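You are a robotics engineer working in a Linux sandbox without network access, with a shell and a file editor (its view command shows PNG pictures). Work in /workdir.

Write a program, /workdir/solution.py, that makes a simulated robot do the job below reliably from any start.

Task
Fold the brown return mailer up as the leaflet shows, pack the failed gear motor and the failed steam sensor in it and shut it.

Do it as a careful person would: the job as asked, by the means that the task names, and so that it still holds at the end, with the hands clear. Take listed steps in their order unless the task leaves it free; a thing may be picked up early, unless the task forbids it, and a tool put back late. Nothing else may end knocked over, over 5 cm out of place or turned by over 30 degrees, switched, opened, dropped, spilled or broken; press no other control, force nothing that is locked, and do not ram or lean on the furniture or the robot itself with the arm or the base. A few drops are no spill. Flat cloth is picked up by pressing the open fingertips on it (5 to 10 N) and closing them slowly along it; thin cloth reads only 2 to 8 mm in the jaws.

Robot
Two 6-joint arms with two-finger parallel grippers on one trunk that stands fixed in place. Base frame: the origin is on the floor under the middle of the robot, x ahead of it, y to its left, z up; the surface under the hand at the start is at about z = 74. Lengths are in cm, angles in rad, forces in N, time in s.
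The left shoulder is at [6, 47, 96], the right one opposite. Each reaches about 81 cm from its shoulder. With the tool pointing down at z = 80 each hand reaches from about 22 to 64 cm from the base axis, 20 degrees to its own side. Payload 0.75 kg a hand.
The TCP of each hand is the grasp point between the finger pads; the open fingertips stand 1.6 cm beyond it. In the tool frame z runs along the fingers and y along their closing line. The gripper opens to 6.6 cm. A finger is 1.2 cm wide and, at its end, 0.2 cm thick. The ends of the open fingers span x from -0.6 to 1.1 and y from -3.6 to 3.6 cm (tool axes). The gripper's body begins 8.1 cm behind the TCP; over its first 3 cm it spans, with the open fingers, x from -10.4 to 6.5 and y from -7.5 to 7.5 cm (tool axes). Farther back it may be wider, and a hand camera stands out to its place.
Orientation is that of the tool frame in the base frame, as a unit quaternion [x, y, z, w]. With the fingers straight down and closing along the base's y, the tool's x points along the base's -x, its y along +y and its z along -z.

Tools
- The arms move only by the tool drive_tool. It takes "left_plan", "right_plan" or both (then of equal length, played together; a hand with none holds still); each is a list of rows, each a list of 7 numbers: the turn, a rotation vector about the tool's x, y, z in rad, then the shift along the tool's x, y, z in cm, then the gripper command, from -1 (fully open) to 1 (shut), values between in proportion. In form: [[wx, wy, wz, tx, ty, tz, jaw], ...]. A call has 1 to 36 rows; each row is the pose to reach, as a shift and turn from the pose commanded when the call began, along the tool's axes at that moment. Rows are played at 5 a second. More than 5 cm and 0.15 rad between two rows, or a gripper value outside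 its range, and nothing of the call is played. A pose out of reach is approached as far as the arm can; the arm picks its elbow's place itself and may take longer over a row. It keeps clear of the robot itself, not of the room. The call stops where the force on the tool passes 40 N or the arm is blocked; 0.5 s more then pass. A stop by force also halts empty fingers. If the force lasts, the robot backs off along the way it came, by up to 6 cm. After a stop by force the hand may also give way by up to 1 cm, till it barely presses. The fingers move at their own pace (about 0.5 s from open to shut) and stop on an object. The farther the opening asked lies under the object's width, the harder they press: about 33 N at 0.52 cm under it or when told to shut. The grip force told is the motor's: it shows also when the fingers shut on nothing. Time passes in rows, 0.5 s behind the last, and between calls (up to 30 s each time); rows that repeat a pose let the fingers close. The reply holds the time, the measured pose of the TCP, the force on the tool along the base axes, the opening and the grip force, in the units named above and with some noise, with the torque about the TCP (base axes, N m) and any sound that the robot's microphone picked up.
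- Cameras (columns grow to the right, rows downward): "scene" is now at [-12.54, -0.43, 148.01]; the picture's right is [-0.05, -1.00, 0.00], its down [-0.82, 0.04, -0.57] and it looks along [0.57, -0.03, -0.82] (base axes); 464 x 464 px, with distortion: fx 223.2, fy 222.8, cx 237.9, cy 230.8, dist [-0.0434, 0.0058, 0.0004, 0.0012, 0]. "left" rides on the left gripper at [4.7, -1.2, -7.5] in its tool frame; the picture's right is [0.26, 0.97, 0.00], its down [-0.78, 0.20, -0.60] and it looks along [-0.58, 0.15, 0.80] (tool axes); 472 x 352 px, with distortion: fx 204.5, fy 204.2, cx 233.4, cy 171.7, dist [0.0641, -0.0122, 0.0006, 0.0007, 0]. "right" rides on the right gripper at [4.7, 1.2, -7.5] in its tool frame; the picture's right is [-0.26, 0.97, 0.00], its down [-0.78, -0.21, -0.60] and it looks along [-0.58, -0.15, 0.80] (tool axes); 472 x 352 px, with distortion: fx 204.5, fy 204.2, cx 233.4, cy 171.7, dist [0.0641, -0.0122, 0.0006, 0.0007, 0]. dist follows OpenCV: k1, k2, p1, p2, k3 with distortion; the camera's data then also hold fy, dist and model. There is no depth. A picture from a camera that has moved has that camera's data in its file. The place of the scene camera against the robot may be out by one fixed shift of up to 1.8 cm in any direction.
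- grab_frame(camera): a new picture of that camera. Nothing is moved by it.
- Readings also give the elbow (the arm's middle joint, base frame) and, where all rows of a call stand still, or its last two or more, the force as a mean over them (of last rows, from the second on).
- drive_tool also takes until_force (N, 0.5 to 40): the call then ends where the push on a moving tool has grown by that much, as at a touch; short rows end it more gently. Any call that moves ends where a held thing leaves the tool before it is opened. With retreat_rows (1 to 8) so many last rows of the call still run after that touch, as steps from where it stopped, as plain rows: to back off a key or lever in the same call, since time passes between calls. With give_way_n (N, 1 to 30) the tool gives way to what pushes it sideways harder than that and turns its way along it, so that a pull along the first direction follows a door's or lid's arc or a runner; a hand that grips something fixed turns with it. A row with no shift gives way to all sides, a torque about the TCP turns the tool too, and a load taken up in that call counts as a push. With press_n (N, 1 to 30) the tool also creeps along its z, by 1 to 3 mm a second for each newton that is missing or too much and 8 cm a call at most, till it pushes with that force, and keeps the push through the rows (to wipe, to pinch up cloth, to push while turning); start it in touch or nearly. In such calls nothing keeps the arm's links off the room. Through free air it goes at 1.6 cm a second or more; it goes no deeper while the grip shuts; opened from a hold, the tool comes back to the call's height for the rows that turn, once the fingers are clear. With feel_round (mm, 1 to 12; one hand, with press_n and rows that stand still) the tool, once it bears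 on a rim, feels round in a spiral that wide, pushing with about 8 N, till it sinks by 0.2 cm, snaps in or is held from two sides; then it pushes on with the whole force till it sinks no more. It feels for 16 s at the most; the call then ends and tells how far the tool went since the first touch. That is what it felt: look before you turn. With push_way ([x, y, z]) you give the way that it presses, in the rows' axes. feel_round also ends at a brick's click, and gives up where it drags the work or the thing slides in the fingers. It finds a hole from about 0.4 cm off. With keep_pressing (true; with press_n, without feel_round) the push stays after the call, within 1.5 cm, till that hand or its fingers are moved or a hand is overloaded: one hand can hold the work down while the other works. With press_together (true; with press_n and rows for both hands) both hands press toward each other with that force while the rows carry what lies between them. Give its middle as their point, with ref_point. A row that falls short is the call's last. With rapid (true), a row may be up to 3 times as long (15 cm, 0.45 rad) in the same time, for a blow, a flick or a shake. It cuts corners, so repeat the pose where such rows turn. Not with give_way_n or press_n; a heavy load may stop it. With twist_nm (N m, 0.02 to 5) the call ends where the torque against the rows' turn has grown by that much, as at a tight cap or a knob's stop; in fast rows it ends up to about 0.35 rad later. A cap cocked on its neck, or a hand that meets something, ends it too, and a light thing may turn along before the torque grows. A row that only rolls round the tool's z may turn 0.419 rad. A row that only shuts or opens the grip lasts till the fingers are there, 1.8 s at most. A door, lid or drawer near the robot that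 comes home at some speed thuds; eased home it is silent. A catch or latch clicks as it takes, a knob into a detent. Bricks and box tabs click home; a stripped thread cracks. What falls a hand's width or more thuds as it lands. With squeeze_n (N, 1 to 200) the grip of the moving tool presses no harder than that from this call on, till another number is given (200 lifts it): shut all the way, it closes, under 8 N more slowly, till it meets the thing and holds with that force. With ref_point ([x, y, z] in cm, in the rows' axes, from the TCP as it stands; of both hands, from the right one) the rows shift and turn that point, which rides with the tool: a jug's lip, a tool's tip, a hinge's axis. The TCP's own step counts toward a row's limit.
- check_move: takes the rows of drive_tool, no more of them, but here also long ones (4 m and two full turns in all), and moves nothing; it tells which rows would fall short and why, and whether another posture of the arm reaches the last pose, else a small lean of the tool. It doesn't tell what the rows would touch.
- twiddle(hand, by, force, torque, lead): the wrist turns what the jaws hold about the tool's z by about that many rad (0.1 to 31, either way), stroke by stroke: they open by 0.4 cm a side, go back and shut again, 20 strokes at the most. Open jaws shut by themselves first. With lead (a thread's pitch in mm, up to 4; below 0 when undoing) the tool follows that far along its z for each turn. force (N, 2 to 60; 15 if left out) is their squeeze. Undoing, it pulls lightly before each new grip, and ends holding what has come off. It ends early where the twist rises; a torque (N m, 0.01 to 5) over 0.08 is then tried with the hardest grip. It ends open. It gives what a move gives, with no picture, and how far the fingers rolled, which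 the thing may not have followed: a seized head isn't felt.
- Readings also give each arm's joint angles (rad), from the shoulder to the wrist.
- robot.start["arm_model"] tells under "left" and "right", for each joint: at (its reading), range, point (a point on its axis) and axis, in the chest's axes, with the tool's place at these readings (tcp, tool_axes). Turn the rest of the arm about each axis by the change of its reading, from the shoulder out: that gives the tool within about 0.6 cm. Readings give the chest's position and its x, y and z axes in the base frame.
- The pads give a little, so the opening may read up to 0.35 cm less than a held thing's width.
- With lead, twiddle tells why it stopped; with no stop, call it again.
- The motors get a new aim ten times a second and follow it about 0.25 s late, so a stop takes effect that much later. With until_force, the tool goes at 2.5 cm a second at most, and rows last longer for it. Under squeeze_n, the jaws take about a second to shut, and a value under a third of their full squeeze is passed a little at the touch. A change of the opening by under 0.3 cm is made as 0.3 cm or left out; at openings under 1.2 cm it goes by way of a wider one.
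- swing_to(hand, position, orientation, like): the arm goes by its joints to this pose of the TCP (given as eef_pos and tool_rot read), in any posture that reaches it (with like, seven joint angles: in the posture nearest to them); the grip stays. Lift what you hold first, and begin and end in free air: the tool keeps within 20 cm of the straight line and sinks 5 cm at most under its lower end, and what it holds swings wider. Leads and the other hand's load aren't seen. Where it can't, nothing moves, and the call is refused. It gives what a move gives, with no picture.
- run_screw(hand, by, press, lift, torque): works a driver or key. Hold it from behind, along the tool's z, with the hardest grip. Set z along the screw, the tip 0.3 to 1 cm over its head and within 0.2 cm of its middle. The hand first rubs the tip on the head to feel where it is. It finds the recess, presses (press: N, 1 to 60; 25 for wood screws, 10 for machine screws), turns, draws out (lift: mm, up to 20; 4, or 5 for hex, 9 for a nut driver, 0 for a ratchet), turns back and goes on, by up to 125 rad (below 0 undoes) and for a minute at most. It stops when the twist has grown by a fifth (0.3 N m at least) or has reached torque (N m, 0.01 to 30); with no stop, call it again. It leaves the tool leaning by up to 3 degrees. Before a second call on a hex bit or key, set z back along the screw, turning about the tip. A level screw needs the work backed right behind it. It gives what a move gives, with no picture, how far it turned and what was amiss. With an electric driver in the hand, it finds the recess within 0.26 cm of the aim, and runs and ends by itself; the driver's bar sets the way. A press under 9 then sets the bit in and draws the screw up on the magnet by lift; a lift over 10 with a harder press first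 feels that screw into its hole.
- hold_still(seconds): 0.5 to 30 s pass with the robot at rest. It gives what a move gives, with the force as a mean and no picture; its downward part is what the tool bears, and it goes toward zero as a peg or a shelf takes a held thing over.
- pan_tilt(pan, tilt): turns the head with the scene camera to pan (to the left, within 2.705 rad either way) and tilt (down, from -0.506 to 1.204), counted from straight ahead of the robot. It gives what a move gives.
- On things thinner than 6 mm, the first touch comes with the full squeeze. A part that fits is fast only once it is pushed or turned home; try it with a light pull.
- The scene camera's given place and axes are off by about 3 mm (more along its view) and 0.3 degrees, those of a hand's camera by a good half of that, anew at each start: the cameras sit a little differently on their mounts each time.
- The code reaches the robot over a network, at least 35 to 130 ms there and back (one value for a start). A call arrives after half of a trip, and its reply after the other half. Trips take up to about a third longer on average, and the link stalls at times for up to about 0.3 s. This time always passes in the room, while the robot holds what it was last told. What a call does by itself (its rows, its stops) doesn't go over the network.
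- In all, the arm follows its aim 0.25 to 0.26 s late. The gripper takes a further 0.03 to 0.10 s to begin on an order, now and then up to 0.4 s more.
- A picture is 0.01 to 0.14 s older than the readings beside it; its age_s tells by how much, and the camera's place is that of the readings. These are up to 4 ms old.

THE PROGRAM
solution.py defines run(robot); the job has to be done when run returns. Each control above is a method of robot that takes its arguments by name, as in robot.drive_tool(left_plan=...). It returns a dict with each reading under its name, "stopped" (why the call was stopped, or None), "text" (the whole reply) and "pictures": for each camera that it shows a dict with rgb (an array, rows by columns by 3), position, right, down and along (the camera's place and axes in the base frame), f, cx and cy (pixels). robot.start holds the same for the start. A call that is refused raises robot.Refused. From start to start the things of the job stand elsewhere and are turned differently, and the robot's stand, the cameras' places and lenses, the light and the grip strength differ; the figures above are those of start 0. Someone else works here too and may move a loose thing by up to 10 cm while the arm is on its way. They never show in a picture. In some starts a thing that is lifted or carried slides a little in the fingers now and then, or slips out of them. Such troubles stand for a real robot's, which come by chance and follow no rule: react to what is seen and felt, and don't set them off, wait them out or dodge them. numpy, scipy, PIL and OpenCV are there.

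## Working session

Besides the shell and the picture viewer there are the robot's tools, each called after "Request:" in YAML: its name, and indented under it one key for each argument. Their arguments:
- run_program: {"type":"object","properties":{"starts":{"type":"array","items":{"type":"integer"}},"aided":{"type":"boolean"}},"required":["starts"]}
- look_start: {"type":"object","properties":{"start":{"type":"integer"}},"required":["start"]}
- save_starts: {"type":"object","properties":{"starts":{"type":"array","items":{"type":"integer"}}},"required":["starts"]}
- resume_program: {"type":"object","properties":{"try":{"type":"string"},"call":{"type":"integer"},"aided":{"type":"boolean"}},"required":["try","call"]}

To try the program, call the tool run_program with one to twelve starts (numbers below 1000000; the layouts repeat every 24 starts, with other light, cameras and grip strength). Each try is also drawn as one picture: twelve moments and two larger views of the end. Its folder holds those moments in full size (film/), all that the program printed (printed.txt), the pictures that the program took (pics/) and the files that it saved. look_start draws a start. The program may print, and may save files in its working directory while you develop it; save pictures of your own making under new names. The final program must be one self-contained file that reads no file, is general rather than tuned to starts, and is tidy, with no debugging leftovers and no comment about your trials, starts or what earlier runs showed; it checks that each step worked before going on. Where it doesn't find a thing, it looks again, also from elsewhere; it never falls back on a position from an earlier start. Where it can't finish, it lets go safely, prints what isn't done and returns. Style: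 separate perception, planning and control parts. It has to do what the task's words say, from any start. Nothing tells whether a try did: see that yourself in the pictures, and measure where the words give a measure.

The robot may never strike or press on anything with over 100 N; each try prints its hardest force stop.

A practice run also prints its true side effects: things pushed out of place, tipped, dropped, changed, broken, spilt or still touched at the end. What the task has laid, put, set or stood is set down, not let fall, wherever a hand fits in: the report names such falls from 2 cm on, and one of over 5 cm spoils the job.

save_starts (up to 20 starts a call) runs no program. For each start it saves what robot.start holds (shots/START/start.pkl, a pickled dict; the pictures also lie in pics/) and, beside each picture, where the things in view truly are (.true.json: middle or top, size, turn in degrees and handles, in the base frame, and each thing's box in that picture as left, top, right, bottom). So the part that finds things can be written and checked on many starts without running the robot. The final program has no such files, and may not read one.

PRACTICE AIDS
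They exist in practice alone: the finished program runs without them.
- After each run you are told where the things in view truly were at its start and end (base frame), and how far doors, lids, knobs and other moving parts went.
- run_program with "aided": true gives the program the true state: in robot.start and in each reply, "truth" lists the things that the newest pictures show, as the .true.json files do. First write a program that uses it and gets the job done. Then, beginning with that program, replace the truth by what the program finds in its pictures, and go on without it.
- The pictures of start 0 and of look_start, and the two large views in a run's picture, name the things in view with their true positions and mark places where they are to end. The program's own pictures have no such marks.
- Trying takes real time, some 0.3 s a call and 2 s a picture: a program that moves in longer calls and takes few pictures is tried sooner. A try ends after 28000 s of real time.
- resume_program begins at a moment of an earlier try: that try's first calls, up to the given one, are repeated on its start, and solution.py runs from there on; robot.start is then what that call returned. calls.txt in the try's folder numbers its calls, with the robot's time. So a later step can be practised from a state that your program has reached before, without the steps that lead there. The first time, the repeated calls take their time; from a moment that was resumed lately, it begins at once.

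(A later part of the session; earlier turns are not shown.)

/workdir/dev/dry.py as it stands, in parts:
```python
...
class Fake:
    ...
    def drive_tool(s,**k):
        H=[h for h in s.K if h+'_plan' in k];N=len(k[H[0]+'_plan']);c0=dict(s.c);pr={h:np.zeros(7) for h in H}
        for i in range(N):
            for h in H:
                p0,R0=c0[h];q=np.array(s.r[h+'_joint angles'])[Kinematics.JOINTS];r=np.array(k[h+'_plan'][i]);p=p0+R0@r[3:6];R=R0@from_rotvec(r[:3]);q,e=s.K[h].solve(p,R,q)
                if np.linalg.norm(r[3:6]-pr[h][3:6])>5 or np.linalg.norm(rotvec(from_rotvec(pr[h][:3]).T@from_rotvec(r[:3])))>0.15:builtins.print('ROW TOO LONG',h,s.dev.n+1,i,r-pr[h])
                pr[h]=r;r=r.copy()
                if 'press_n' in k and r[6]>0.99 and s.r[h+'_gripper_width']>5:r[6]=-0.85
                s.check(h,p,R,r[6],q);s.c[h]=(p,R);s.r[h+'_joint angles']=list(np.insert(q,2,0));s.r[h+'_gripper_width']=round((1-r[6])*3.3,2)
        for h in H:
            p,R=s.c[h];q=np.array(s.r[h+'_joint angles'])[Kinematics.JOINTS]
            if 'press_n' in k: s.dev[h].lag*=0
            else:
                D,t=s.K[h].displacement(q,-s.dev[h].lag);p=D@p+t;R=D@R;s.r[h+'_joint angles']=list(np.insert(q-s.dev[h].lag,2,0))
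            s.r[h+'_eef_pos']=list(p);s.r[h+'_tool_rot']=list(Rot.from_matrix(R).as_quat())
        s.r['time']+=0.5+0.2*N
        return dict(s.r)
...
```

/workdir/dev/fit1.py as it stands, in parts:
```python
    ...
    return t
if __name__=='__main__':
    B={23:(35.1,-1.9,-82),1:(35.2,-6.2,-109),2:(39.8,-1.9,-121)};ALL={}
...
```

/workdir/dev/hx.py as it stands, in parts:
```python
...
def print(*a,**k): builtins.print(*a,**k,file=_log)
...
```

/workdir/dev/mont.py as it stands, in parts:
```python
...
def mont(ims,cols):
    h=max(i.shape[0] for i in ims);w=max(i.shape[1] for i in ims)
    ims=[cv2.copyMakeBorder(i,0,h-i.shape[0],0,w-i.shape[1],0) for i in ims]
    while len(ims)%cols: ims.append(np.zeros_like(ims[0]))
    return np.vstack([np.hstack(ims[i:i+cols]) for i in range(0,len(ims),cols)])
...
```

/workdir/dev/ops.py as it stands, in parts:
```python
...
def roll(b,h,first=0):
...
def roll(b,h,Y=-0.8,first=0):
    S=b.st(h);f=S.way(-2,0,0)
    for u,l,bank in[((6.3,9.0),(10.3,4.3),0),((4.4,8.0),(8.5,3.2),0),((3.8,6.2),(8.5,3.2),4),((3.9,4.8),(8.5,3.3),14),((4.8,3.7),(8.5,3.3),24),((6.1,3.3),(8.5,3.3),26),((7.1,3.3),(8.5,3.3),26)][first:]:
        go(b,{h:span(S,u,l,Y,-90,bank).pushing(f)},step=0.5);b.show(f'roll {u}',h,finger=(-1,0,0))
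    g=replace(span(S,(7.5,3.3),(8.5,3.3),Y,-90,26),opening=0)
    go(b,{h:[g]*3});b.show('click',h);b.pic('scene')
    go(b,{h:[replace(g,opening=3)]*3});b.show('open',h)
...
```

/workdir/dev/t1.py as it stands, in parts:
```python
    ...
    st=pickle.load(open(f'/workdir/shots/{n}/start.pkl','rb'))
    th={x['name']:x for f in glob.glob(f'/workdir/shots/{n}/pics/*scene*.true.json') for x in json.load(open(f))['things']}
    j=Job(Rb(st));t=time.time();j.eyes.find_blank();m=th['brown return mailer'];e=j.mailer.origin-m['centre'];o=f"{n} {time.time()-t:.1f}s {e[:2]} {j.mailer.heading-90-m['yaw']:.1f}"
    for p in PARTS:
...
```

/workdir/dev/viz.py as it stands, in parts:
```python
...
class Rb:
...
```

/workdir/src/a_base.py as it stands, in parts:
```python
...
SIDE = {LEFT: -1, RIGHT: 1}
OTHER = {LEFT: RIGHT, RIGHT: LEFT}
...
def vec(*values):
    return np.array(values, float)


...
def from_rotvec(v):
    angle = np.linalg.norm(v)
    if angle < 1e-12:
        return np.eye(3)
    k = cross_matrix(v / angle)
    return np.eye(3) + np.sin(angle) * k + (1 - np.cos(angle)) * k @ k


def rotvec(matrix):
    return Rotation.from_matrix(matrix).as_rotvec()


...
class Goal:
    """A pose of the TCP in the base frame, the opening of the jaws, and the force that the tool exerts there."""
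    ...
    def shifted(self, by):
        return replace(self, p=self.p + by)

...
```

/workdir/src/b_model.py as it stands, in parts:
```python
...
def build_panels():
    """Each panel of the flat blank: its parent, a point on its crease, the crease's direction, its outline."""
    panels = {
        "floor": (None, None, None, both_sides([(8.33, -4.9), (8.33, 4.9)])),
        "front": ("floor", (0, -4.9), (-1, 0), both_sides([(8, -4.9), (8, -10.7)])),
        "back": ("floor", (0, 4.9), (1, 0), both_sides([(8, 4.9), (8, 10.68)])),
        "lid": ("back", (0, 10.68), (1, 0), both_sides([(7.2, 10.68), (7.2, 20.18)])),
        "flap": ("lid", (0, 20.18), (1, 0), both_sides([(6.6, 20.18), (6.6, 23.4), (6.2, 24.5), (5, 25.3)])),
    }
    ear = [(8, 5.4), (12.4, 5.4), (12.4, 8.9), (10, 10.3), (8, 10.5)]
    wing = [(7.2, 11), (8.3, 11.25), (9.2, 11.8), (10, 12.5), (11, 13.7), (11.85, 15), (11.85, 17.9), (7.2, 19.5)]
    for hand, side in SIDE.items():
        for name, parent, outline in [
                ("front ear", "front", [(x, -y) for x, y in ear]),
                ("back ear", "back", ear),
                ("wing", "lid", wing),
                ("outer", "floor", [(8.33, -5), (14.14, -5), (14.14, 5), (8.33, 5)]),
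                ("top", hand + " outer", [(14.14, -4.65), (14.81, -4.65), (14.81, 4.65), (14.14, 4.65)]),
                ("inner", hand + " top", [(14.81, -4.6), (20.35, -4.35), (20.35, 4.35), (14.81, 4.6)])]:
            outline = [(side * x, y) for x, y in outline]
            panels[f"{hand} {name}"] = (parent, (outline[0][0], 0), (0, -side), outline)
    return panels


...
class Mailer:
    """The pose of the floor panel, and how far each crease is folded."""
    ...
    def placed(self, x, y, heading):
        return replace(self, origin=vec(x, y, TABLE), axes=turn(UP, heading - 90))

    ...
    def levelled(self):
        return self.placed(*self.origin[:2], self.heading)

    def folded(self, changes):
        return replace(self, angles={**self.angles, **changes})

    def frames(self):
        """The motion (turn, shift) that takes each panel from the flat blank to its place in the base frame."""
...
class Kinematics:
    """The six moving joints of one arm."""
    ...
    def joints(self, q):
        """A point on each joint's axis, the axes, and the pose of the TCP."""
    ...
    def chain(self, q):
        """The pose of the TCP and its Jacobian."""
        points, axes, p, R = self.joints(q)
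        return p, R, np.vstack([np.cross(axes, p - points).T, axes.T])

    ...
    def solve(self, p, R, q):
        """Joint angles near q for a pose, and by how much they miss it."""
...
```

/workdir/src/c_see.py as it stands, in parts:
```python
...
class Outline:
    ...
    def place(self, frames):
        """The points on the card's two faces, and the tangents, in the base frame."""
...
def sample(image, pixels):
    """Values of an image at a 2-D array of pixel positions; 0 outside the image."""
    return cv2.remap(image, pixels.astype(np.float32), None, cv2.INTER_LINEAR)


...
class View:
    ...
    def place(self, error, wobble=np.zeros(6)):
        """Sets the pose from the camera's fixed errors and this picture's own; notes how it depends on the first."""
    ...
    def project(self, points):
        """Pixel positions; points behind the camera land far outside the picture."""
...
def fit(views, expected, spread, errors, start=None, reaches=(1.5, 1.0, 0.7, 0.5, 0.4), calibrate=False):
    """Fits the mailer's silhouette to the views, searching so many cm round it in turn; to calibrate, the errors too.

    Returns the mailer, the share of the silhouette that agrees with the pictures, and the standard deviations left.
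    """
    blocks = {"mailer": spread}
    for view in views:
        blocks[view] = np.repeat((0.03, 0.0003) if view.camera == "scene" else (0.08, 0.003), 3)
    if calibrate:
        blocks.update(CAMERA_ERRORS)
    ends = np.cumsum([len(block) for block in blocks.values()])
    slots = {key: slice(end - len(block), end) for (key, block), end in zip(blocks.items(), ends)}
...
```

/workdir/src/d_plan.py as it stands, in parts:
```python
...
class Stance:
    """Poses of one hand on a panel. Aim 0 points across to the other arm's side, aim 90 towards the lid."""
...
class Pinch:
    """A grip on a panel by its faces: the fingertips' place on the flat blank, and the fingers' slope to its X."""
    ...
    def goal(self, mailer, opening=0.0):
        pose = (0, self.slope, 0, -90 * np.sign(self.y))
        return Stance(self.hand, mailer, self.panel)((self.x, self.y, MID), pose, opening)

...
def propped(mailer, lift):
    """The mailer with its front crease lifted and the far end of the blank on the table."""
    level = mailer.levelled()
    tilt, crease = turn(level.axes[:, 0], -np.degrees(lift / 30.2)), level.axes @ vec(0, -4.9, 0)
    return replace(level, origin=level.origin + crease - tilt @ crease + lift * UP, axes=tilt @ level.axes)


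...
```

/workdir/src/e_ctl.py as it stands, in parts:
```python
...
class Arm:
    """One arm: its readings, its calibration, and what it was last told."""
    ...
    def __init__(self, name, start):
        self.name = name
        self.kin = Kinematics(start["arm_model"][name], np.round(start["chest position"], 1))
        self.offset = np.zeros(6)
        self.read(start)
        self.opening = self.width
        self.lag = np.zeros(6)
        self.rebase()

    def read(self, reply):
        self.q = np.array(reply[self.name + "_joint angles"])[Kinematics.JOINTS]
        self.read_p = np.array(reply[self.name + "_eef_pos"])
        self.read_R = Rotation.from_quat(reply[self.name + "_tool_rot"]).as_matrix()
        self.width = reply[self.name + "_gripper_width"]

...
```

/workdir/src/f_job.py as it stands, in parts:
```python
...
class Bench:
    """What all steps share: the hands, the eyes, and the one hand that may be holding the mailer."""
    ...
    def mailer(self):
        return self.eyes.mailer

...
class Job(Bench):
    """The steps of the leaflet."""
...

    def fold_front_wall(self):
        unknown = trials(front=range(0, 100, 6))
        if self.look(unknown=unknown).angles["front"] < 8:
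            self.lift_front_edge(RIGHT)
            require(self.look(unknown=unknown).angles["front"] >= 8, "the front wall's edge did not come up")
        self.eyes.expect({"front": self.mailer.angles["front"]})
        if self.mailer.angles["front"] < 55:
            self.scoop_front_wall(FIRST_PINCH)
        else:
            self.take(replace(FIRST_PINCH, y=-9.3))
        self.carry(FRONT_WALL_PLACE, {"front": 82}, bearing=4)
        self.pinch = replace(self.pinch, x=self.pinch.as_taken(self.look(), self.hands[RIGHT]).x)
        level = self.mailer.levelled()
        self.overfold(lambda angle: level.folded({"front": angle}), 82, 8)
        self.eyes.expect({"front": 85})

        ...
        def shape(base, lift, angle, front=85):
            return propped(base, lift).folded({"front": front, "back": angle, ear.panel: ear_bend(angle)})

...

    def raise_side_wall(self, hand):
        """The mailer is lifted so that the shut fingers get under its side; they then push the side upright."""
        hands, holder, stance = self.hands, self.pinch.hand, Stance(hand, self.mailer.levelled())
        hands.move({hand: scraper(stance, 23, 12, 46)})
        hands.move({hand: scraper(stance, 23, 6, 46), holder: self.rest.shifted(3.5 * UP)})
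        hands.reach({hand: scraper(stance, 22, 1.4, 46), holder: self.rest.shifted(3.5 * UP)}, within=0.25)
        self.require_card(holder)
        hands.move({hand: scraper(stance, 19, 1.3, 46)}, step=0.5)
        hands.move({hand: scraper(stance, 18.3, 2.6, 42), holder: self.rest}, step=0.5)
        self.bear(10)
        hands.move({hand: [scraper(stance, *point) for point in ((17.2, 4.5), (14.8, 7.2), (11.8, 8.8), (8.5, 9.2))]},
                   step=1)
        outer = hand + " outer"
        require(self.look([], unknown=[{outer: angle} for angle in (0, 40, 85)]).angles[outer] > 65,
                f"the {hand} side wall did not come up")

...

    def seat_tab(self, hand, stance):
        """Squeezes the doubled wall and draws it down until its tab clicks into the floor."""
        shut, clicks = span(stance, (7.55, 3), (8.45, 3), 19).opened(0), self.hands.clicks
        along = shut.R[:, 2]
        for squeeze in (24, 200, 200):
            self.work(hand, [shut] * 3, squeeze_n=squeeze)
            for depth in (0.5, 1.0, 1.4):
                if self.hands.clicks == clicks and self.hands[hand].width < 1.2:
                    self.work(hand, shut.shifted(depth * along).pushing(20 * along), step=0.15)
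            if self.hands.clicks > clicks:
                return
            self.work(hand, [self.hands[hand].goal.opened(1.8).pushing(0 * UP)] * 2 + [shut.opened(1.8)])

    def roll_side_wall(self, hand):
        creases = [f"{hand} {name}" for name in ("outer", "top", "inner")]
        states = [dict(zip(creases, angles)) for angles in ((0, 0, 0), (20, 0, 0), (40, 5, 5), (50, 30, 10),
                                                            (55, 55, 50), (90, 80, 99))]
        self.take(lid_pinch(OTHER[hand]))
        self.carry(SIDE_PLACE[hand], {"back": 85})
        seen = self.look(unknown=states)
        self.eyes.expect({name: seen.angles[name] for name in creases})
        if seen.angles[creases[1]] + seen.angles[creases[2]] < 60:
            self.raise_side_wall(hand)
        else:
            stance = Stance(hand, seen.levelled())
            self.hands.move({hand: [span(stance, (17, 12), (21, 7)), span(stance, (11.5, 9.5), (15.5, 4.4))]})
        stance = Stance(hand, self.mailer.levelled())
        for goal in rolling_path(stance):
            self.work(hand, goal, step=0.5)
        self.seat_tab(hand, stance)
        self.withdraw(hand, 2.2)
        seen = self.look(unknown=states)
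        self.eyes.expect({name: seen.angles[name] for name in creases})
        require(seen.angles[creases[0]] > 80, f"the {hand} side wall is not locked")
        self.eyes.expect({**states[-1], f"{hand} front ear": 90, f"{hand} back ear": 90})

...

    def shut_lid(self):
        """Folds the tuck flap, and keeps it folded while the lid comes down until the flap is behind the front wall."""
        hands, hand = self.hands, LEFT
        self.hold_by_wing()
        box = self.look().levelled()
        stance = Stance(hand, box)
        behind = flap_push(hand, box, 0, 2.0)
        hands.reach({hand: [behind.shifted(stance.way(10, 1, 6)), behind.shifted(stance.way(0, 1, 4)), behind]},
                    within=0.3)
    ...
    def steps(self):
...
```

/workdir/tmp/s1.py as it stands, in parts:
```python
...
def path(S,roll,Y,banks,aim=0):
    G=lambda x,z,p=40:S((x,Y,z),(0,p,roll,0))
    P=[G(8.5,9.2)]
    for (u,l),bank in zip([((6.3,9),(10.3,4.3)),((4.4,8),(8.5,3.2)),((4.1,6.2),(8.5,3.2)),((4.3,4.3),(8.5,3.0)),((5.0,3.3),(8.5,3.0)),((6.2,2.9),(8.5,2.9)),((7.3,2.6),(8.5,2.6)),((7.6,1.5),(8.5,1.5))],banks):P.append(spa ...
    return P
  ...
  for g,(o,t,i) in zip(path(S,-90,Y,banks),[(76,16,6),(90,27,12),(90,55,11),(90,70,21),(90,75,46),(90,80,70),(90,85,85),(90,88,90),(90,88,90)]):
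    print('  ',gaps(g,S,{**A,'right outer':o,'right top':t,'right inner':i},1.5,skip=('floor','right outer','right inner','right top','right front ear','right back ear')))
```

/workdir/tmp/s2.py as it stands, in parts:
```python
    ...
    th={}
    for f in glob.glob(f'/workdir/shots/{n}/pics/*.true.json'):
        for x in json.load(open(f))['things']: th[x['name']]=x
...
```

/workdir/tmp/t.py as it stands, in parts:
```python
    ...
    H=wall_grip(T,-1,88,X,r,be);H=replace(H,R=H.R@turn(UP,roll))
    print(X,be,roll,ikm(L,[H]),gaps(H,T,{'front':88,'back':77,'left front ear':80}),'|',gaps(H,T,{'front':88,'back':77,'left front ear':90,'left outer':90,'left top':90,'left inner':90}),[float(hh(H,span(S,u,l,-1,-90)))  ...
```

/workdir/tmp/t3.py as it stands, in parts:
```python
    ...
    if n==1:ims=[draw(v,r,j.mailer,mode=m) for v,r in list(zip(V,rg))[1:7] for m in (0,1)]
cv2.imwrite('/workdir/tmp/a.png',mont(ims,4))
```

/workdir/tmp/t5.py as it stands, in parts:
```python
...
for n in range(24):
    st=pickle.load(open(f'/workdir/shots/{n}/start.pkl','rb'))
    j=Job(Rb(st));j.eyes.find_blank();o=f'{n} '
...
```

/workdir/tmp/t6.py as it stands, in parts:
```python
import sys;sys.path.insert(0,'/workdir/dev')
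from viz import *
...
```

```bash
cd /workdir; python - <<'E'
p='src/b_model.py';s=open(p).read()
s=s.replace("[(6.6, 20.18), (6.6, 23.4), (6.2, 24.5), (5, 25.3)]","[(6.7, 20.18), (6.65, 23.4), (6.2, 24.5), (5, 25.3)]")
s=s.replace("wing = [(7.2, 11), (8.3, 11.25), (9.2, 11.8), (10, 12.5), (11, 13.7), (11.85, 15), (11.85, 17.9), (7.2, 19.5)]","wing = [(7.2, 11), (8.3, 11.25), (9.2, 11.75), (10.1, 12.5), (11.1, 13.65), (12, 15), (12, 17.8), (7.2, 19.5)]")
open(p,'w').write(s)
E
python tmp/t3.py; cat shots/0/pics/*scene*.true.json | python -c "
import json,sys
for t in json.load(sys.stdin)['things']:
    if 'mailer' not in t['name']: print(t)
"; tail -5 runs/072_start23/calls.txt; cat runs/072_start23/printed.txt | head
```

```text
  agreement 0.95
  agreement 0.90
23 1.5s [35.39 -1.93 74.  ] -81.5 [-0.72 -1.09 -0.68] [-0.06  0.04 -0.  ] 
    [-0.26  0.23 -0.21  0.09  0.01 -0.07] [ 0.1   0.08 -0.09] [-0.24  0.45 -0.46  0.02  0.07 -0.24] [-0.27  0.1  -0.04]
  agreement 0.95
  agreement 0.91
23 0.7s [35.42 -2.   74.  ] -81.5 [-0.69 -1.15 -0.68] [-0.06  0.03 -0.01] 
    [-0.22  0.3  -0.33  0.09  0.01 -0.06] [ 0.08  0.09 -0.08] [-0.35  0.3  -0.3   0.08  0.03 -0.36] [-0.29  0.09  0.01]
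  agreement 0.96
  agreement 0.91
1 1.4s [35.64 -6.82 74.  ] -109.1 [ 0.6  -0.88 -1.32] [-0.14 -0.12 -0.12] 
    [ 0.09  0.65 -0.99  0.12 -0.03  0.26] [ 0.01 -0.02 -0.2 ] [-0.68  0.08  0.14 -0.07 -0.1  -0.79] [-0.06  0.12 -0.06]
  agreement 0.96
  agreement 0.93
1 0.7s [35.69 -6.8  74.  ] -109.1 [ 0.64 -0.87 -1.33] [-0.14 -0.13 -0.12] 
    [ 0.03  0.49 -0.88  0.09 -0.14  0.21] [-0.    0.   -0.12] [-0.71  0.06  0.1  -0.04 -0.12 -0.82] [-0.07  0.1  -0.02]
  agreement 0.92
  agreement 0.92
2 1.5s [40.4  -1.85 74.  ] -121.0 [ 0.1   0.04 -0.7 ] [-0.31 -0.07  0.2 ] 
    [-0.45  0.31 -0.4  -0.01 -0.08 -0.34] [ 0.06  0.18 -0.05] [-0.3   0.25 -0.46 -0.04 -0.08 -0.26] [-0.2   0.1   0.12]
  agreement 0.92
  agreement 0.91
2 0.8s [40.43 -1.87 74.  ] -121.0 [ 0.12  0.04 -0.71] [-0.3  -0.07  0.16] 
    [-0.45  0.25 -0.39 -0.03 -0.16 -0.34] [0.05 0.2  0.  ] [-0.34  0.28 -0.49 -0.01 -0.07 -0.25] [-0.19  0.09  0.1 ]
{'name': 'failed gear motor', 'centre': [50.8, 24.3, 74.9], 'size': [4.9, 4.9, 1.9], 'yaw': -47.0, 'tilt': 0, 'foot_top_z': [74.0, 75.9], 'box': [166, 203, 179, 214]}
{'name': 'failed steam sensor', 'centre': [43.7, -23.4, 74.9], 'size': [5.4, 2.8, 1.8], 'yaw': -54.0, 'tilt': 0, 'foot_top_z': [74.0, 75.8], 'box': [280, 211, 293, 223]}
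{'name': 'purple screwdriver', 'centre': [44.0, 86.0, 75.5], 'size': [20.4, 3.4, 3.1], 'yaw': 0.0, 'tilt': 0, 'foot_top_z': [74.0, 77.1], 'handles': [[38.4, 86.0, 75.5]], 'box': [4, 209, 35, 249]}
{'name': 'white panel button', 'centre': [31.0, 91.0, 74.6], 'size': [1.6, 1.6, 1.2], 'yaw': -90.0, 'tilt': 0, 'foot_top_z': [74.0, 75.2], 'box': [-8, 254, -1, 258]}
{'name': 'green panel button', 'centre': [31.0, 96.0, 74.6], 'size': [1.6, 1.6, 1.2], 'yaw': -90.0, 'tilt': 0, 'foot_top_z': [74.0, 75.2]}
{'name': 'blue panel button', 'centre': [36.0, 96.0, 74.6], 'size': [1.6, 1.6, 1.2], 'yaw': -90.0, 'tilt': 0, 'foot_top_z': [74.0, 75.2]}
191 335.4 s drive_tool
192 339.0 s drive_tool
193 339.1 s grab_frame
194 339.2 s grab_frame
195 339.3 s grab_frame
```

```bash
cd /workdir; cat > dev/geo2.py <<'E'
"""collision helpers on top of src"""
import sys;sys.path.insert(0,'/workdir/src')
from f_job import *
np.set_printoptions(precision=2,suppress=True,linewidth=200)
def _pp():
    o={}
    for n,(_,_,_,ol) in PANELS.items():
        ol=np.array(ol,'f');g=[(x,y) for x in np.arange(ol[:,0].min(),ol[:,0].max(),0.7) for y in np.arange(ol[:,1].min(),ol[:,1].max(),0.7) if cv2.pointPolygonTest(ol,(float(x),float(y)),False)>=0]
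        e=np.vstack([np.linspace(a,b,int(np.linalg.norm(b-a)/0.4)+2) for a,b in zip(ol,np.roll(ol,1,0))]);g=np.vstack([np.array(g).reshape(-1,2),e]);o[n]=np.c_[g,np.full(len(g),MID)]
    return o
PP=_pp()
BOX=np.array([((-2.3,2.5),(-7.7,7.7),(-10.2,-7.5)),((4,6.5),(-2,2),(-9.3,-7)),((-10.8,-6),(-2.2,2.2),(-14,-9.8)),((-6,2),(-2,2),(-14,-10)),((-2.8,2.8),(-2.8,2.8),(-23,-14))])
BC,BH=BOX.mean(2),np.diff(BOX,axis=2)[...,0]/2
def sdf(P,w):
    D=np.abs(P[:,None]-BC)-BH
    body=(np.linalg.norm(np.maximum(D,0),axis=2)+np.minimum(D.max(2),0)).min(1)
    d=1.6-P[:,2];y=np.abs(P[:,1])-w/2;dd=np.clip(d,0,6.3)
    f=np.max([-d,d-9.2,(np.abs(P[:,0]-0.2)-0.78-0.35*dd)*0.94,0.07*dd-y,(y-0.2-0.42*dd)*0.92],0)
    return f,body
def _box(x,y,z,d=1.5):
    g=[np.linspace(a,b,max(2,int(abs(b-a)/d)+1)) for a,b in(x,y,z)];G=np.stack(np.meshgrid(*g,indexing='ij'),-1)
    m=np.ones(G.shape[:3],bool);m[1:-1,1:-1,1:-1]=False;return G[m]
BODY=np.vstack([_box(*b) for b in BOX])
FING=np.array([(x*(0.6+0.35*min(d,6.3))+0.25,0.1+y*(0.1+0.42*min(d,6.2)),1.6-d) for d in np.arange(0,9.1,1) for x in(-1,0,1) for y in(0,1)])
NF=2*len(FING)
def pts(g):
    f=FING+[0,g.opening/2,0];return g.p+np.vstack([f,f*[1,-1,1],BODY])@g.R.T
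def card_pts(m):
    fr=m.frames();return {n:P@fr[n][0].T+fr[n][1] for n,P in PP.items()}
def gap(g,cp,skip=('floor',)):
    out=[]
    for n,P in cp.items():
        if n in skip: continue
        f,b=sdf((P-g.p)@g.R,g.opening);out+=[(f.min()-0.15,n+'/f'),(b.min()-0.15,n+'/B')]
    return sorted(out)
def hh(a,b):
    if np.linalg.norm(a.p-b.p)>45:return 20
    f,bd=sdf((pts(a)-b.p)@b.R,b.opening);f2,bd2=sdf((pts(b)-a.p)@a.R,a.opening);return min(f.min(),bd.min(),f2.min(),bd2.min())
def links(kin,q):
    J=kin.joints(q)[0];return np.vstack([np.linspace(J[a],J[b],10) for a,b in((1,2),(2,3),(3,4))])
E
cat > dev/dry2.py <<'E'
"""dry2.py STARTS [step filter]: kinematic dry run of the real job with ideal perception"""
import sys;sys.path.insert(0,'/workdir/dev')
from geo2 import *
import a_base,c_see,e_ctl,f_job,pickle,json,glob,os
REC={};T={}
def where():
    f=sys._getframe();o=[]
    while f:
        if f.f_code.co_filename.endswith('f_job.py') and f.f_code.co_name not in('work','attempt','run','press','<lambda>'):o.append(f'{f.f_code.co_name}:{f.f_lineno}')
        f=f.f_back
    return '<'.join(o[:2])
class Fake:
    class Refused(Exception):pass
    def __init__(s,n):
        s.n=n;s.start=pickle.load(open(f'/workdir/shots/{n}/start.pkl','rb'))
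        s.th={x['name']:x for f in glob.glob(f'/workdir/shots/{n}/pics/*.true.json') for x in json.load(open(f))['things']}
        s.K={h:Kinematics(s.start['arm_model'][h],vec(0,0,96)) for h in SIDE};s.r=dict(s.start,text='');s.step='';s.now={};s.parts={p:vec(*s.th['failed '+p.name]['centre']) for p in PARTS}
        for h in SIDE:s.set(h,np.array(s.r[h+'_joint angles'])[Kinematics.JOINTS],6.6)
        s.start=dict(s.r);s.c={h:s.K[h].chain(s.q(h))[:2] for h in SIDE};s.calls=0;s.pics=0
    def q(s,h):return np.array(s.r[h+'_joint angles'])[Kinematics.JOINTS]
    def set(s,h,q,w):
        p,R=s.K[h].chain(q)[:2];s.r.update({h+'_joint angles':list(np.insert(q,2,0)),h+'_eef_pos':list(p),h+'_tool_rot':list(Rotation.from_matrix(R).as_quat()),h+'_gripper_width':w});s.now[h]=(Goal(p,R,w),q)
    def rec(s,h,kind,v,lim):
        if v<lim:
            d=REC.setdefault((s.step,s.at,h[0]),{}).setdefault(kind,{});d[s.n]=min(d.get(s.n,9),v)
    def check(s,h,swing=False):
        if FILT and not any(f in s.step for f in FILT):return
        g,q=s.now[h];P=pts(g);K=s.K[h];L=links(K,q);o,qo=s.now[OTHER[h]]
        s.rec(h,'PLAT',np.linalg.norm(np.maximum(P[:,[0,2]]-[17,83],0),axis=1).min(),1.5)
        s.rec(h,'TABLE',P[NF:,2].min()-74,1.0);s.rec(h,'TIP',P[:NF,2].min()-74,-0.3)
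        s.rec(h,'HAND',hh(g,o),2.5)
        Lo=links(s.K[OTHER[h]],qo);s.rec(h,'ARM',min(np.linalg.norm(P[:,None]-Lo,axis=2).min()-4,np.linalg.norm(L[:,None]-Lo,axis=2).min()-8),2)
        s.rec(h,'LINKLOW',L[:,2].min()-78,2);s.rec(h,'FAR',57-max(P[:,0].max(),L[:,0].max()+4),0)
        m=np.degrees(np.minimum(q-K.range[:,0],K.range[:,1]-q));s.rec(h,f'LIM{m.argmin()+1}',m.min(),9)
        if not swing:s.rec(h,'SING',abs(np.degrees(q[4])),12)
        for p,c in s.parts.items():
            s.rec(h,p.name.split()[1].upper(),np.hypot(np.maximum(np.linalg.norm(P[:,:2]-c[:2],axis=1)-2.8,0),np.maximum(P[:,2]-76,0)).min(),1)
        j=s.job
        if CARDS and not(j.pinch and j.pinch.hand==h):
            for d,n in gap(g,s.cp)[:4]:s.rec(h,n,d,0.3 if n[-1]=='f' else 0.8)
    def begin(s):
        s.at=where();s.cp=card_pts(s.job.mailer);s.calls+=1
        for p,c in s.parts.items():
            P=np.vstack(list(s.cp.values()));s.rec('card',p.name.split()[1].upper(),np.linalg.norm(P[P[:,2]<76][:,:2]-c[:2],axis=1).min()-2.8,0.3)
    def drive_tool(s,**k):
        H=[h for h in s.K if h+'_plan' in k];N=len(k[H[0]+'_plan']);c0=dict(s.c);pr={h:np.zeros(7) for h in H};s.begin();assert 1<=N<=36
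        for i in range(N):
            for h in H:
                p0,R0=c0[h];r=np.array(k[h+'_plan'][i]);p=p0+R0@r[3:6];R=R0@from_rotvec(r[:3]);q0=s.q(h);q,e=s.K[h].solve(p,R,q0)
                if np.linalg.norm(r[3:6]-pr[h][3:6])>5 or np.linalg.norm(rotvec(from_rotvec(pr[h][:3]).T@from_rotvec(r[:3])))>0.15:print('ROW TOO LONG',h,s.at,i,r-pr[h])
                s.rec(h,'JUMP',30-np.degrees(abs(q-q0).max()),5)
                pr[h]=r;w=(1-r[6])*3.3
                if 'press_n' in k and r[6]>0.99 and s.r[h+'_gripper_width']>5:w=6.1
                s.c[h]=(p,R);s.set(h,q,w)
            for h in H:s.check(h)
        s.r['time']+=0.6+0.2*N
        return dict(s.r,text='click' if 'seat_tab' in s.at and N>3 else '')
    def swing_to(s,hand,position,orientation,like):
        h=hand;q0=s.q(h);q1=np.array(like)[Kinematics.JOINTS];s.begin()
        if VERB:print('   swing',s.at,h,np.degrees(q0).round(),np.degrees(q1).round())
        for u in np.linspace(0,1,25):s.set(h,q0+(q1-q0)*u,s.r[h+'_gripper_width']);s.check(h,True)
        s.c[h]=s.K[h].chain(q1)[:2];s.r['time']+=3;return dict(s.r)
    def hold_still(s,seconds):s.r['time']+=seconds;return dict(s.r)
    def pan_tilt(s,**k):return dict(s.r)
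e_ctl.Arm.FRICTION_LAG=np.zeros(6);e_ctl.Arm.STIFFNESS=np.full(6,1e12)
def patch(R):
    import drypatch;drypatch.patch(R)
if __name__=='__main__':
    starts=range(24) if sys.argv[1]=='all' else [int(a) for a in sys.argv[1].split(',')];FILT=sys.argv[2:];VERB=len(starts)==1 and os.environ.get('V');CARDS=os.environ.get('C','1')=='1'
    for n in starts:
        R=Fake(n);patch(R);j=R.job=Job(R)
        for name,step in j.steps():
            R.step=name;t=R.r['time'];c=R.calls;k=R.pics
            try:step()
            except Trouble as e:
                import traceback;print(n,'TROUBLE',name,e,[f'{f.name}:{f.lineno}' for f in traceback.extract_tb(e.__traceback__) if 'f_job' in f.filename]);break
            if VERB:print(name,round(R.r['time']-t),'s',R.calls-c,'calls',R.pics-k,'pics')
        if len(starts)==1:print('time',R.r['time'],'calls',R.calls,'pics',R.pics)
    last=None
    for (step,at,h),kinds in REC.items():
        if FILT and not any(f in step for f in FILT):continue
        if step!=last:print('==',step);last=step
        print('  ',at,h,'; '.join(f'{k} {min(d.values()):.1f}'+(f'{sorted(d)}'.replace(' ','') if len(d)<len(starts) else '') for k,d in kinds.items()))
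E
cat > dev/drypatch.py <<'E'
from geo2 import *
import f_job,c_see
def patch(R):
    m=R.th['brown return mailer'];E=c_see.Eyes
    def find_blank(s):s.mailer=s.mailer.placed(*m['centre'][:2],m['yaw']+90);R.pics+=1
    def look(s,cameras,unknown=(),aloft=False):
        f=sys._getframe(2);fn=f.f_code.co_name;R.pics+=1+len(cameras);a={}
        keys={k for u in unknown for k in u};k=(R.step,fn);R.cnt[k]=R.cnt.get(k,0)+1
        if fn=='fold_front_wall' and R.cnt[k]==2:a={'front':15}
        if fn=='raise_side_wall' or fn=='roll_side_wall' and R.cnt[k]==2:a=unknown[-1]
        if fn=='shut_lid' and R.cnt[k]==3:a={'lid':90}
        s.mailer=(s.mailer if aloft else s.mailer.levelled()).folded(s.usual).folded(a);return s.mailer
    def view(s,c):R.pics+=1
    R.cnt={};E.find_blank,E.look,E.view,E.calibrate=find_blank,look,view,lambda s,v:None
    def find_part(view,part,near,reach):
        T=R.th['failed '+part.name];R.parts.pop(part,None);return vec(*T['centre']),T['yaw']
    f_job.find_part=find_part;f_job.Bench.require_card=lambda *a:None;f_job.Job.require_part=lambda *a:None
E
time V=1 python dev/dry2.py 23
```

```text
find the mailer 19 s 9 calls 16 pics
fold the front wall up 60 s 26 calls 11 pics
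   swing fold_back_wall:233 left [ 43.  -7. 128.  22.  36. -44.] [  17.   32.  104. -123.  -71.  175.]
23 TROUBLE fold the back wall up the left hand cannot reach [41.  12.7 78.2] ['fold_back_wall:237']
time 87.6 calls 40 pics 31
== fold the front wall up
   lift_front_edge:135<fold_front_wall:201 r front/f 0.1
   lift_front_edge:136<fold_front_wall:201 r front/f 0.1
   lift_front_edge:142<fold_front_wall:201 r front/f -0.1
   lift_front_edge:144<fold_front_wall:201 r front/f 0.1
   lift_front_edge:146<fold_front_wall:201 r front/f 0.1
   scoop_front_wall:170<fold_front_wall:205 r front/f 0.3
   scoop_front_wall:171<fold_front_wall:205 r front/f 0.3
== fold the back wall up
   fold_back_wall:233 l LIM6 0.2
   fold_back_wall:234 l LIM6 0.1
real	0m3.386s
user	0m3.438s
sys	0m0.136s
```

```bash
cd /workdir; cat > tmp/s3.py <<'E'
import sys;sys.path.insert(0,'/workdir/dev')
from geo2 import *
import pickle
st=pickle.load(open('/workdir/shots/23/start.pkl','rb'));K={h:Kinematics(st['arm_model'][h],vec(0,0,96)) for h in SIDE}
print(np.degrees(K[LEFT].range).T)
M=Mailer(vec(0,0,0),np.eye(3))
def ev(place,slope,bends,lift=4.8,verbose=False):
    base=M.placed(*place);ear=Pinch(LEFT,'left back ear',8.5,8.5,slope);prop=FIRST_PINCH
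    eb=lambda a:np.interp(a,(0,20,45,90,143),bends)
    sh=lambda l,a,f=85:propped(base,l).folded({'front':f,'back':a,ear.panel:eb(a)})
    out=Stance(LEFT,base).way(1,0,0);g0=ear.goal(sh(lift,0),5)
    G=[(g0.shifted(6.5*out+0.3*UP),sh(lift,0,74)),(g0,sh(lift,0,74))]+[(ear.goal(m),m) for m in[sh(lift*.62,15,80),sh(lift*.25,30,80),sh(0,45,80),sh(0,60,80)]]+[(ear.goal(sh(0,a)),None) for a in(75,90,110,125,144)]
    q=vec(0.3,0.56,1.8,-2.1,-1.2,2.9);o=[]
    for g,m in G:
        q,e=K[LEFT].solve(g.p,g.R,q);P=pts(g);mg=np.degrees(np.minimum(q-K[LEFT].range[:,0],K[LEFT].range[:,1]-q))
        r=[mg.min()-e*5,abs(np.degrees(q[4])),P[NF:,2].min()-74,np.linalg.norm(np.maximum(P[:,[0,2]]-[17,83],0),axis=1).min(),hh(g,prop.goal(m)) if m else 9,max(P[:,0].max(),links(K[LEFT],q)[:,0].max()+4),links(K[LEFT],q)[:,2].min()-78,np.linalg.norm(np.maximum(pts(prop.goal(m))[:,[0,2]]-[17,83],0),axis=1).min() if m else 9];o.append(r)
        if verbose:print(np.degrees(q).round(),np.array(r),P[P[:,2]<77,1].max() if (P[:,2]<77).any() else '')
    o=np.array(o);return np.r_[o.min(0)[:5],o[:,5].max(),o[:,6].min(),o[:,7].min()]
if __name__=='__main__':
    print(ev((35,2,18),28,(40,33,23,5,-22),verbose=True))
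    print(ev((35,1,18),28,(50,46,34,5,-22),verbose=True))
    for hd in(8,18,28):
      for sl in(20,28,36,44):
        for b0 in(35,42,50): print(hd,sl,b0,ev((35,1,hd),sl,(b0,b0-4,32,5,-22)))
E
python tmp/s3.py
```

```text
[[-175. -104.    2. -175. -105. -175.]
 [ 175.   70.  178.  175.  126.  175.]]
[  15.   44.  105. -111.  -69.  154.] [21.15 68.52  1.04 17.68 13.01 53.7   9.93  9.71] 32.578311507384555
[  22.   48.   94. -108.  -67.  161.] [13.67 66.77  0.74 19.69  9.32 55.71  9.63  9.71] 26.536262903546472
[  24.   42.  105. -100.  -54.  140.] [28.17 53.71  1.72 18.03 10.7  53.32 11.39  8.88] 24.640279744443895
[ 27.  38. 114. -85. -44. 111.] [32.22 44.39  1.8  15.84 10.83 50.61 11.74  6.76] 24.589148899177147
[ 30.  36. 120. -66. -42.  79.] [33.97 41.61  1.83 13.98 10.28 47.71 11.27  5.47] 24.44101900689821
[ 33.  35. 125. -52. -44.  53.] [34.86 43.57  2.47 11.92 10.06 44.57 10.9   5.47] 24.179837172130696
[ 35.  35. 128. -42. -47.  30.] [34.89 46.91  2.03  9.63  9.   42.55 10.38  9.  ] 21.993360622274526
[ 37.  35. 130. -35. -50.   9.] [34.55 49.99  2.05  8.38  9.   41.36  9.89  9.  ] 22.16304550847709
[ 39.  36. 132. -31. -51. -15.] [34.41 50.95  1.6   7.25  9.   40.21  9.67  9.  ] 23.227005483400813
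[ 42.  35. 133. -26. -49. -34.] [35.07 48.82  1.72  6.45  9.   39.23  9.89  9.  ] 21.676205083416914
[ 47.  34. 133. -14. -45. -60.] [35.78 45.02  0.65  4.54  9.   36.96 10.15  9.  ] 22.322054220842702
[13.67 41.61  0.65  4.54  9.   55.71  9.63  5.47]
[  19.   42.  101. -119.  -66.  169.] [ 6.3  66.22  2.88 18.34 12.61 54.26 12.31  9.71] 29.499838713236493
[  25.   48.   89. -118.  -66.  175.] [-3.43 65.68  2.58 20.32  9.6  56.27 12.01  9.71] 23.317971357317994
[  29.   39.  100. -115.  -48.  163.] [12.08 48.01  3.97 18.09 10.85 53.64 14.5   8.88] 11.6557626850627
[ 33.  34. 112. -97. -32. 134.] [35.89 32.44  4.13 15.7  10.47 50.16 14.75  6.76] 11.606688533626018
[ 37.  32. 120. -62. -28.  87.] [37.7  27.78  3.48 13.09 10.12 46.99 13.59  5.47] 13.551422323330401
[ 38.  33. 125. -41. -36.  52.] [37.02 35.81  3.18 11.61  9.96 43.94 12.08  5.47] 12.453835796314204
[ 39.  35. 128. -34. -44.  28.] [35.43 44.14  2.21  9.24  9.   41.9  10.7   9.  ] 20.745368137350344
[ 39.  36. 129. -34. -49.   9.] [34.2  48.98  2.05  8.38  9.   41.36  9.89  9.  ] 21.16304550847709
[ 41.  36. 130. -30. -50. -15.] [34.1  49.88  1.6   7.25  9.   40.21  9.67  9.  ] 22.227005483400813
[ 43.  35. 131. -25. -48. -34.] [34.74 47.7   1.72  6.45  9.   39.23  9.89  9.  ] 20.676205083416914
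[ 49.  35. 132. -13. -44. -60.] [35.42 43.79  0.65  4.54  9.   36.96 10.15  9.  ] 21.322054220842702
[-3.43 27.78  0.65  4.54  9.   56.27  9.67  5.47]
8 20 35 [16.74 36.36 -0.06  7.29  9.   57.48  7.11  4.64]
8 20 42 [ 7.37 36.37 -0.06  7.29  9.   57.78  7.11  4.64]
8 20 50 [-6.41 34.22 -0.06  7.29  9.   58.11  7.11  4.64]
8 28 35 [11.98 35.11 -0.18  6.34  9.   58.88  8.3   4.64]
8 28 42 [ 3.53 35.11  0.65  6.34  9.   59.12  9.66  4.64]
8 28 50 [-11.03  35.11   0.65   6.34   9.    59.38   9.66   4.64]
8 36 35 [ 7.19 35.43 -0.85  5.51  9.   59.96  6.99  4.64]
8 36 42 [-0.61 35.43  0.34  5.51  9.   60.14  8.68  4.64]
8 36 50 [-16.5   35.43   1.27   5.51   9.    60.33  10.4    4.64]
8 44 35 [-0.41 25.85 -1.58  4.77  9.   61.03  5.61  4.64]
8 44 42 [-8.89 25.85 -0.49  4.77  9.   61.45  7.04  4.64]
8 44 50 [-24.61  25.85  -0.15   4.77   9.    61.92   8.83   4.64]
18 20 35 [24.61 35.1  -0.06  5.05  9.   53.76  7.11  5.47]
18 20 42 [13.89 33.76 -0.06  5.05  9.   54.24  7.11  5.47]
18 20 50 [ 0.29 27.84 -0.06  5.05  9.   54.79  7.11  5.47]
18 28 35 [19.81 30.22 -0.18  4.54  9.   55.43  8.29  5.47]
18 28 42 [ 9.86 30.23  0.65  4.54  9.   55.82  9.67  5.47]
18 28 50 [-3.43 30.23  0.65  4.54  9.   56.27  9.67  5.47]
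18 36 35 [15.04 30.05 -0.85  4.07  9.   56.82  6.99  5.47]
18 36 42 [ 6.32 30.05  0.34  4.07  9.   57.12  8.68  5.47]
18 36 50 [-7.34 30.05  1.27  4.07  9.   57.46 10.4   5.47]
18 44 35 [ 9.43 23.79 -1.58  3.63  9.   57.9   5.53  5.47]
18 44 42 [ 2.94 23.79 -0.49  3.63  9.   58.1   7.04  5.47]
18 44 50 [-11.77  23.79  -0.15   3.63   9.    58.33   8.57   5.47]
28 20 35 [29.23 36.3  -0.06  2.89  9.   49.47  7.11  6.71]
28 20 42 [22.4  31.44 -0.06  2.89  9.   50.11  7.11  6.71]
28 20 50 [ 6.11 24.32 -0.06  2.89  9.   50.88  7.11  6.71]
28 28 35 [25.35 28.35 -0.18  3.16  9.   51.36  8.29  6.71]
28 28 42 [17.56 28.36  0.65  3.16  9.   51.89  9.67  6.71]
28 28 50 [ 3.62 26.44  0.65  3.16  9.   52.52  9.67  6.71]
28 36 35 [20.97 25.06 -0.85  2.56  9.   53.02  6.99  6.71]
28 36 42 [13.73 25.05  0.34  2.56  9.   53.42  8.68  6.71]
28 36 50 [ 1.52 25.06  1.27  2.56  9.   53.9  10.4   6.71]
28 44 35 [16.14 20.8  -1.58  2.12  9.   54.4   5.52  6.71]
28 44 42 [10.43 20.8  -0.49  2.12  9.   54.68  7.04  6.71]
28 44 50 [-0.87 20.8  -0.15  2.12  9.   55.01  8.57  6.71]
```

```bash
cd /workdir; cat > tmp/t7.py <<'E'
import sys;sys.path.insert(0,'/workdir/dev')
from viz import *
ims=[];sc=4
for n in range(24):
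    st=pickle.load(open(f'/workdir/shots/{n}/start.pkl','rb'))
    th={x['name']:x for f in glob.glob(f'/workdir/shots/{n}/pics/*scene*.true.json') for x in json.load(open(f))['things']}
    j=Job(Rb(st));j.eyes.find_blank();v=j.eyes.scene;e=j.mailer.origin-th['brown return mailer']['centre'];e[2]=0
    X,Y=np.meshgrid(np.arange(76,18,-1/sc),np.arange(44,-44,-1/sc),indexing='ij');px=v.project(np.dstack([X,Y,0*X+74])+e)
    im=sample(st['pictures']['scene']['rgb'],px)[...,::-1].copy()
    uv=lambda P:np.int32(np.c_[(44-P[:,1])*sc,(76-P[:,0])*sc])
    for pl,c in(((34,0,-22),(0,255,0)),((35,1,28),(255,128,0))):
        F=OUTLINE.place(j.mailer.placed(*pl).frames())[0][0]
        for k in('flap','left inner','right inner'):cv2.polylines(im,[uv(F[OUTLINE.slices[k]])],True,c)
    cv2.line(im,(0,(76-60)*sc),(999,(76-60)*sc),(0,0,255))
    cv2.putText(im,str(n),(4,16),0,0.5,(0,255,255),2);ims.append(im)
cv2.imwrite('/workdir/tmp/a.png',mont(ims,5))
E
python tmp/t7.py
```

```text
(no output)
```

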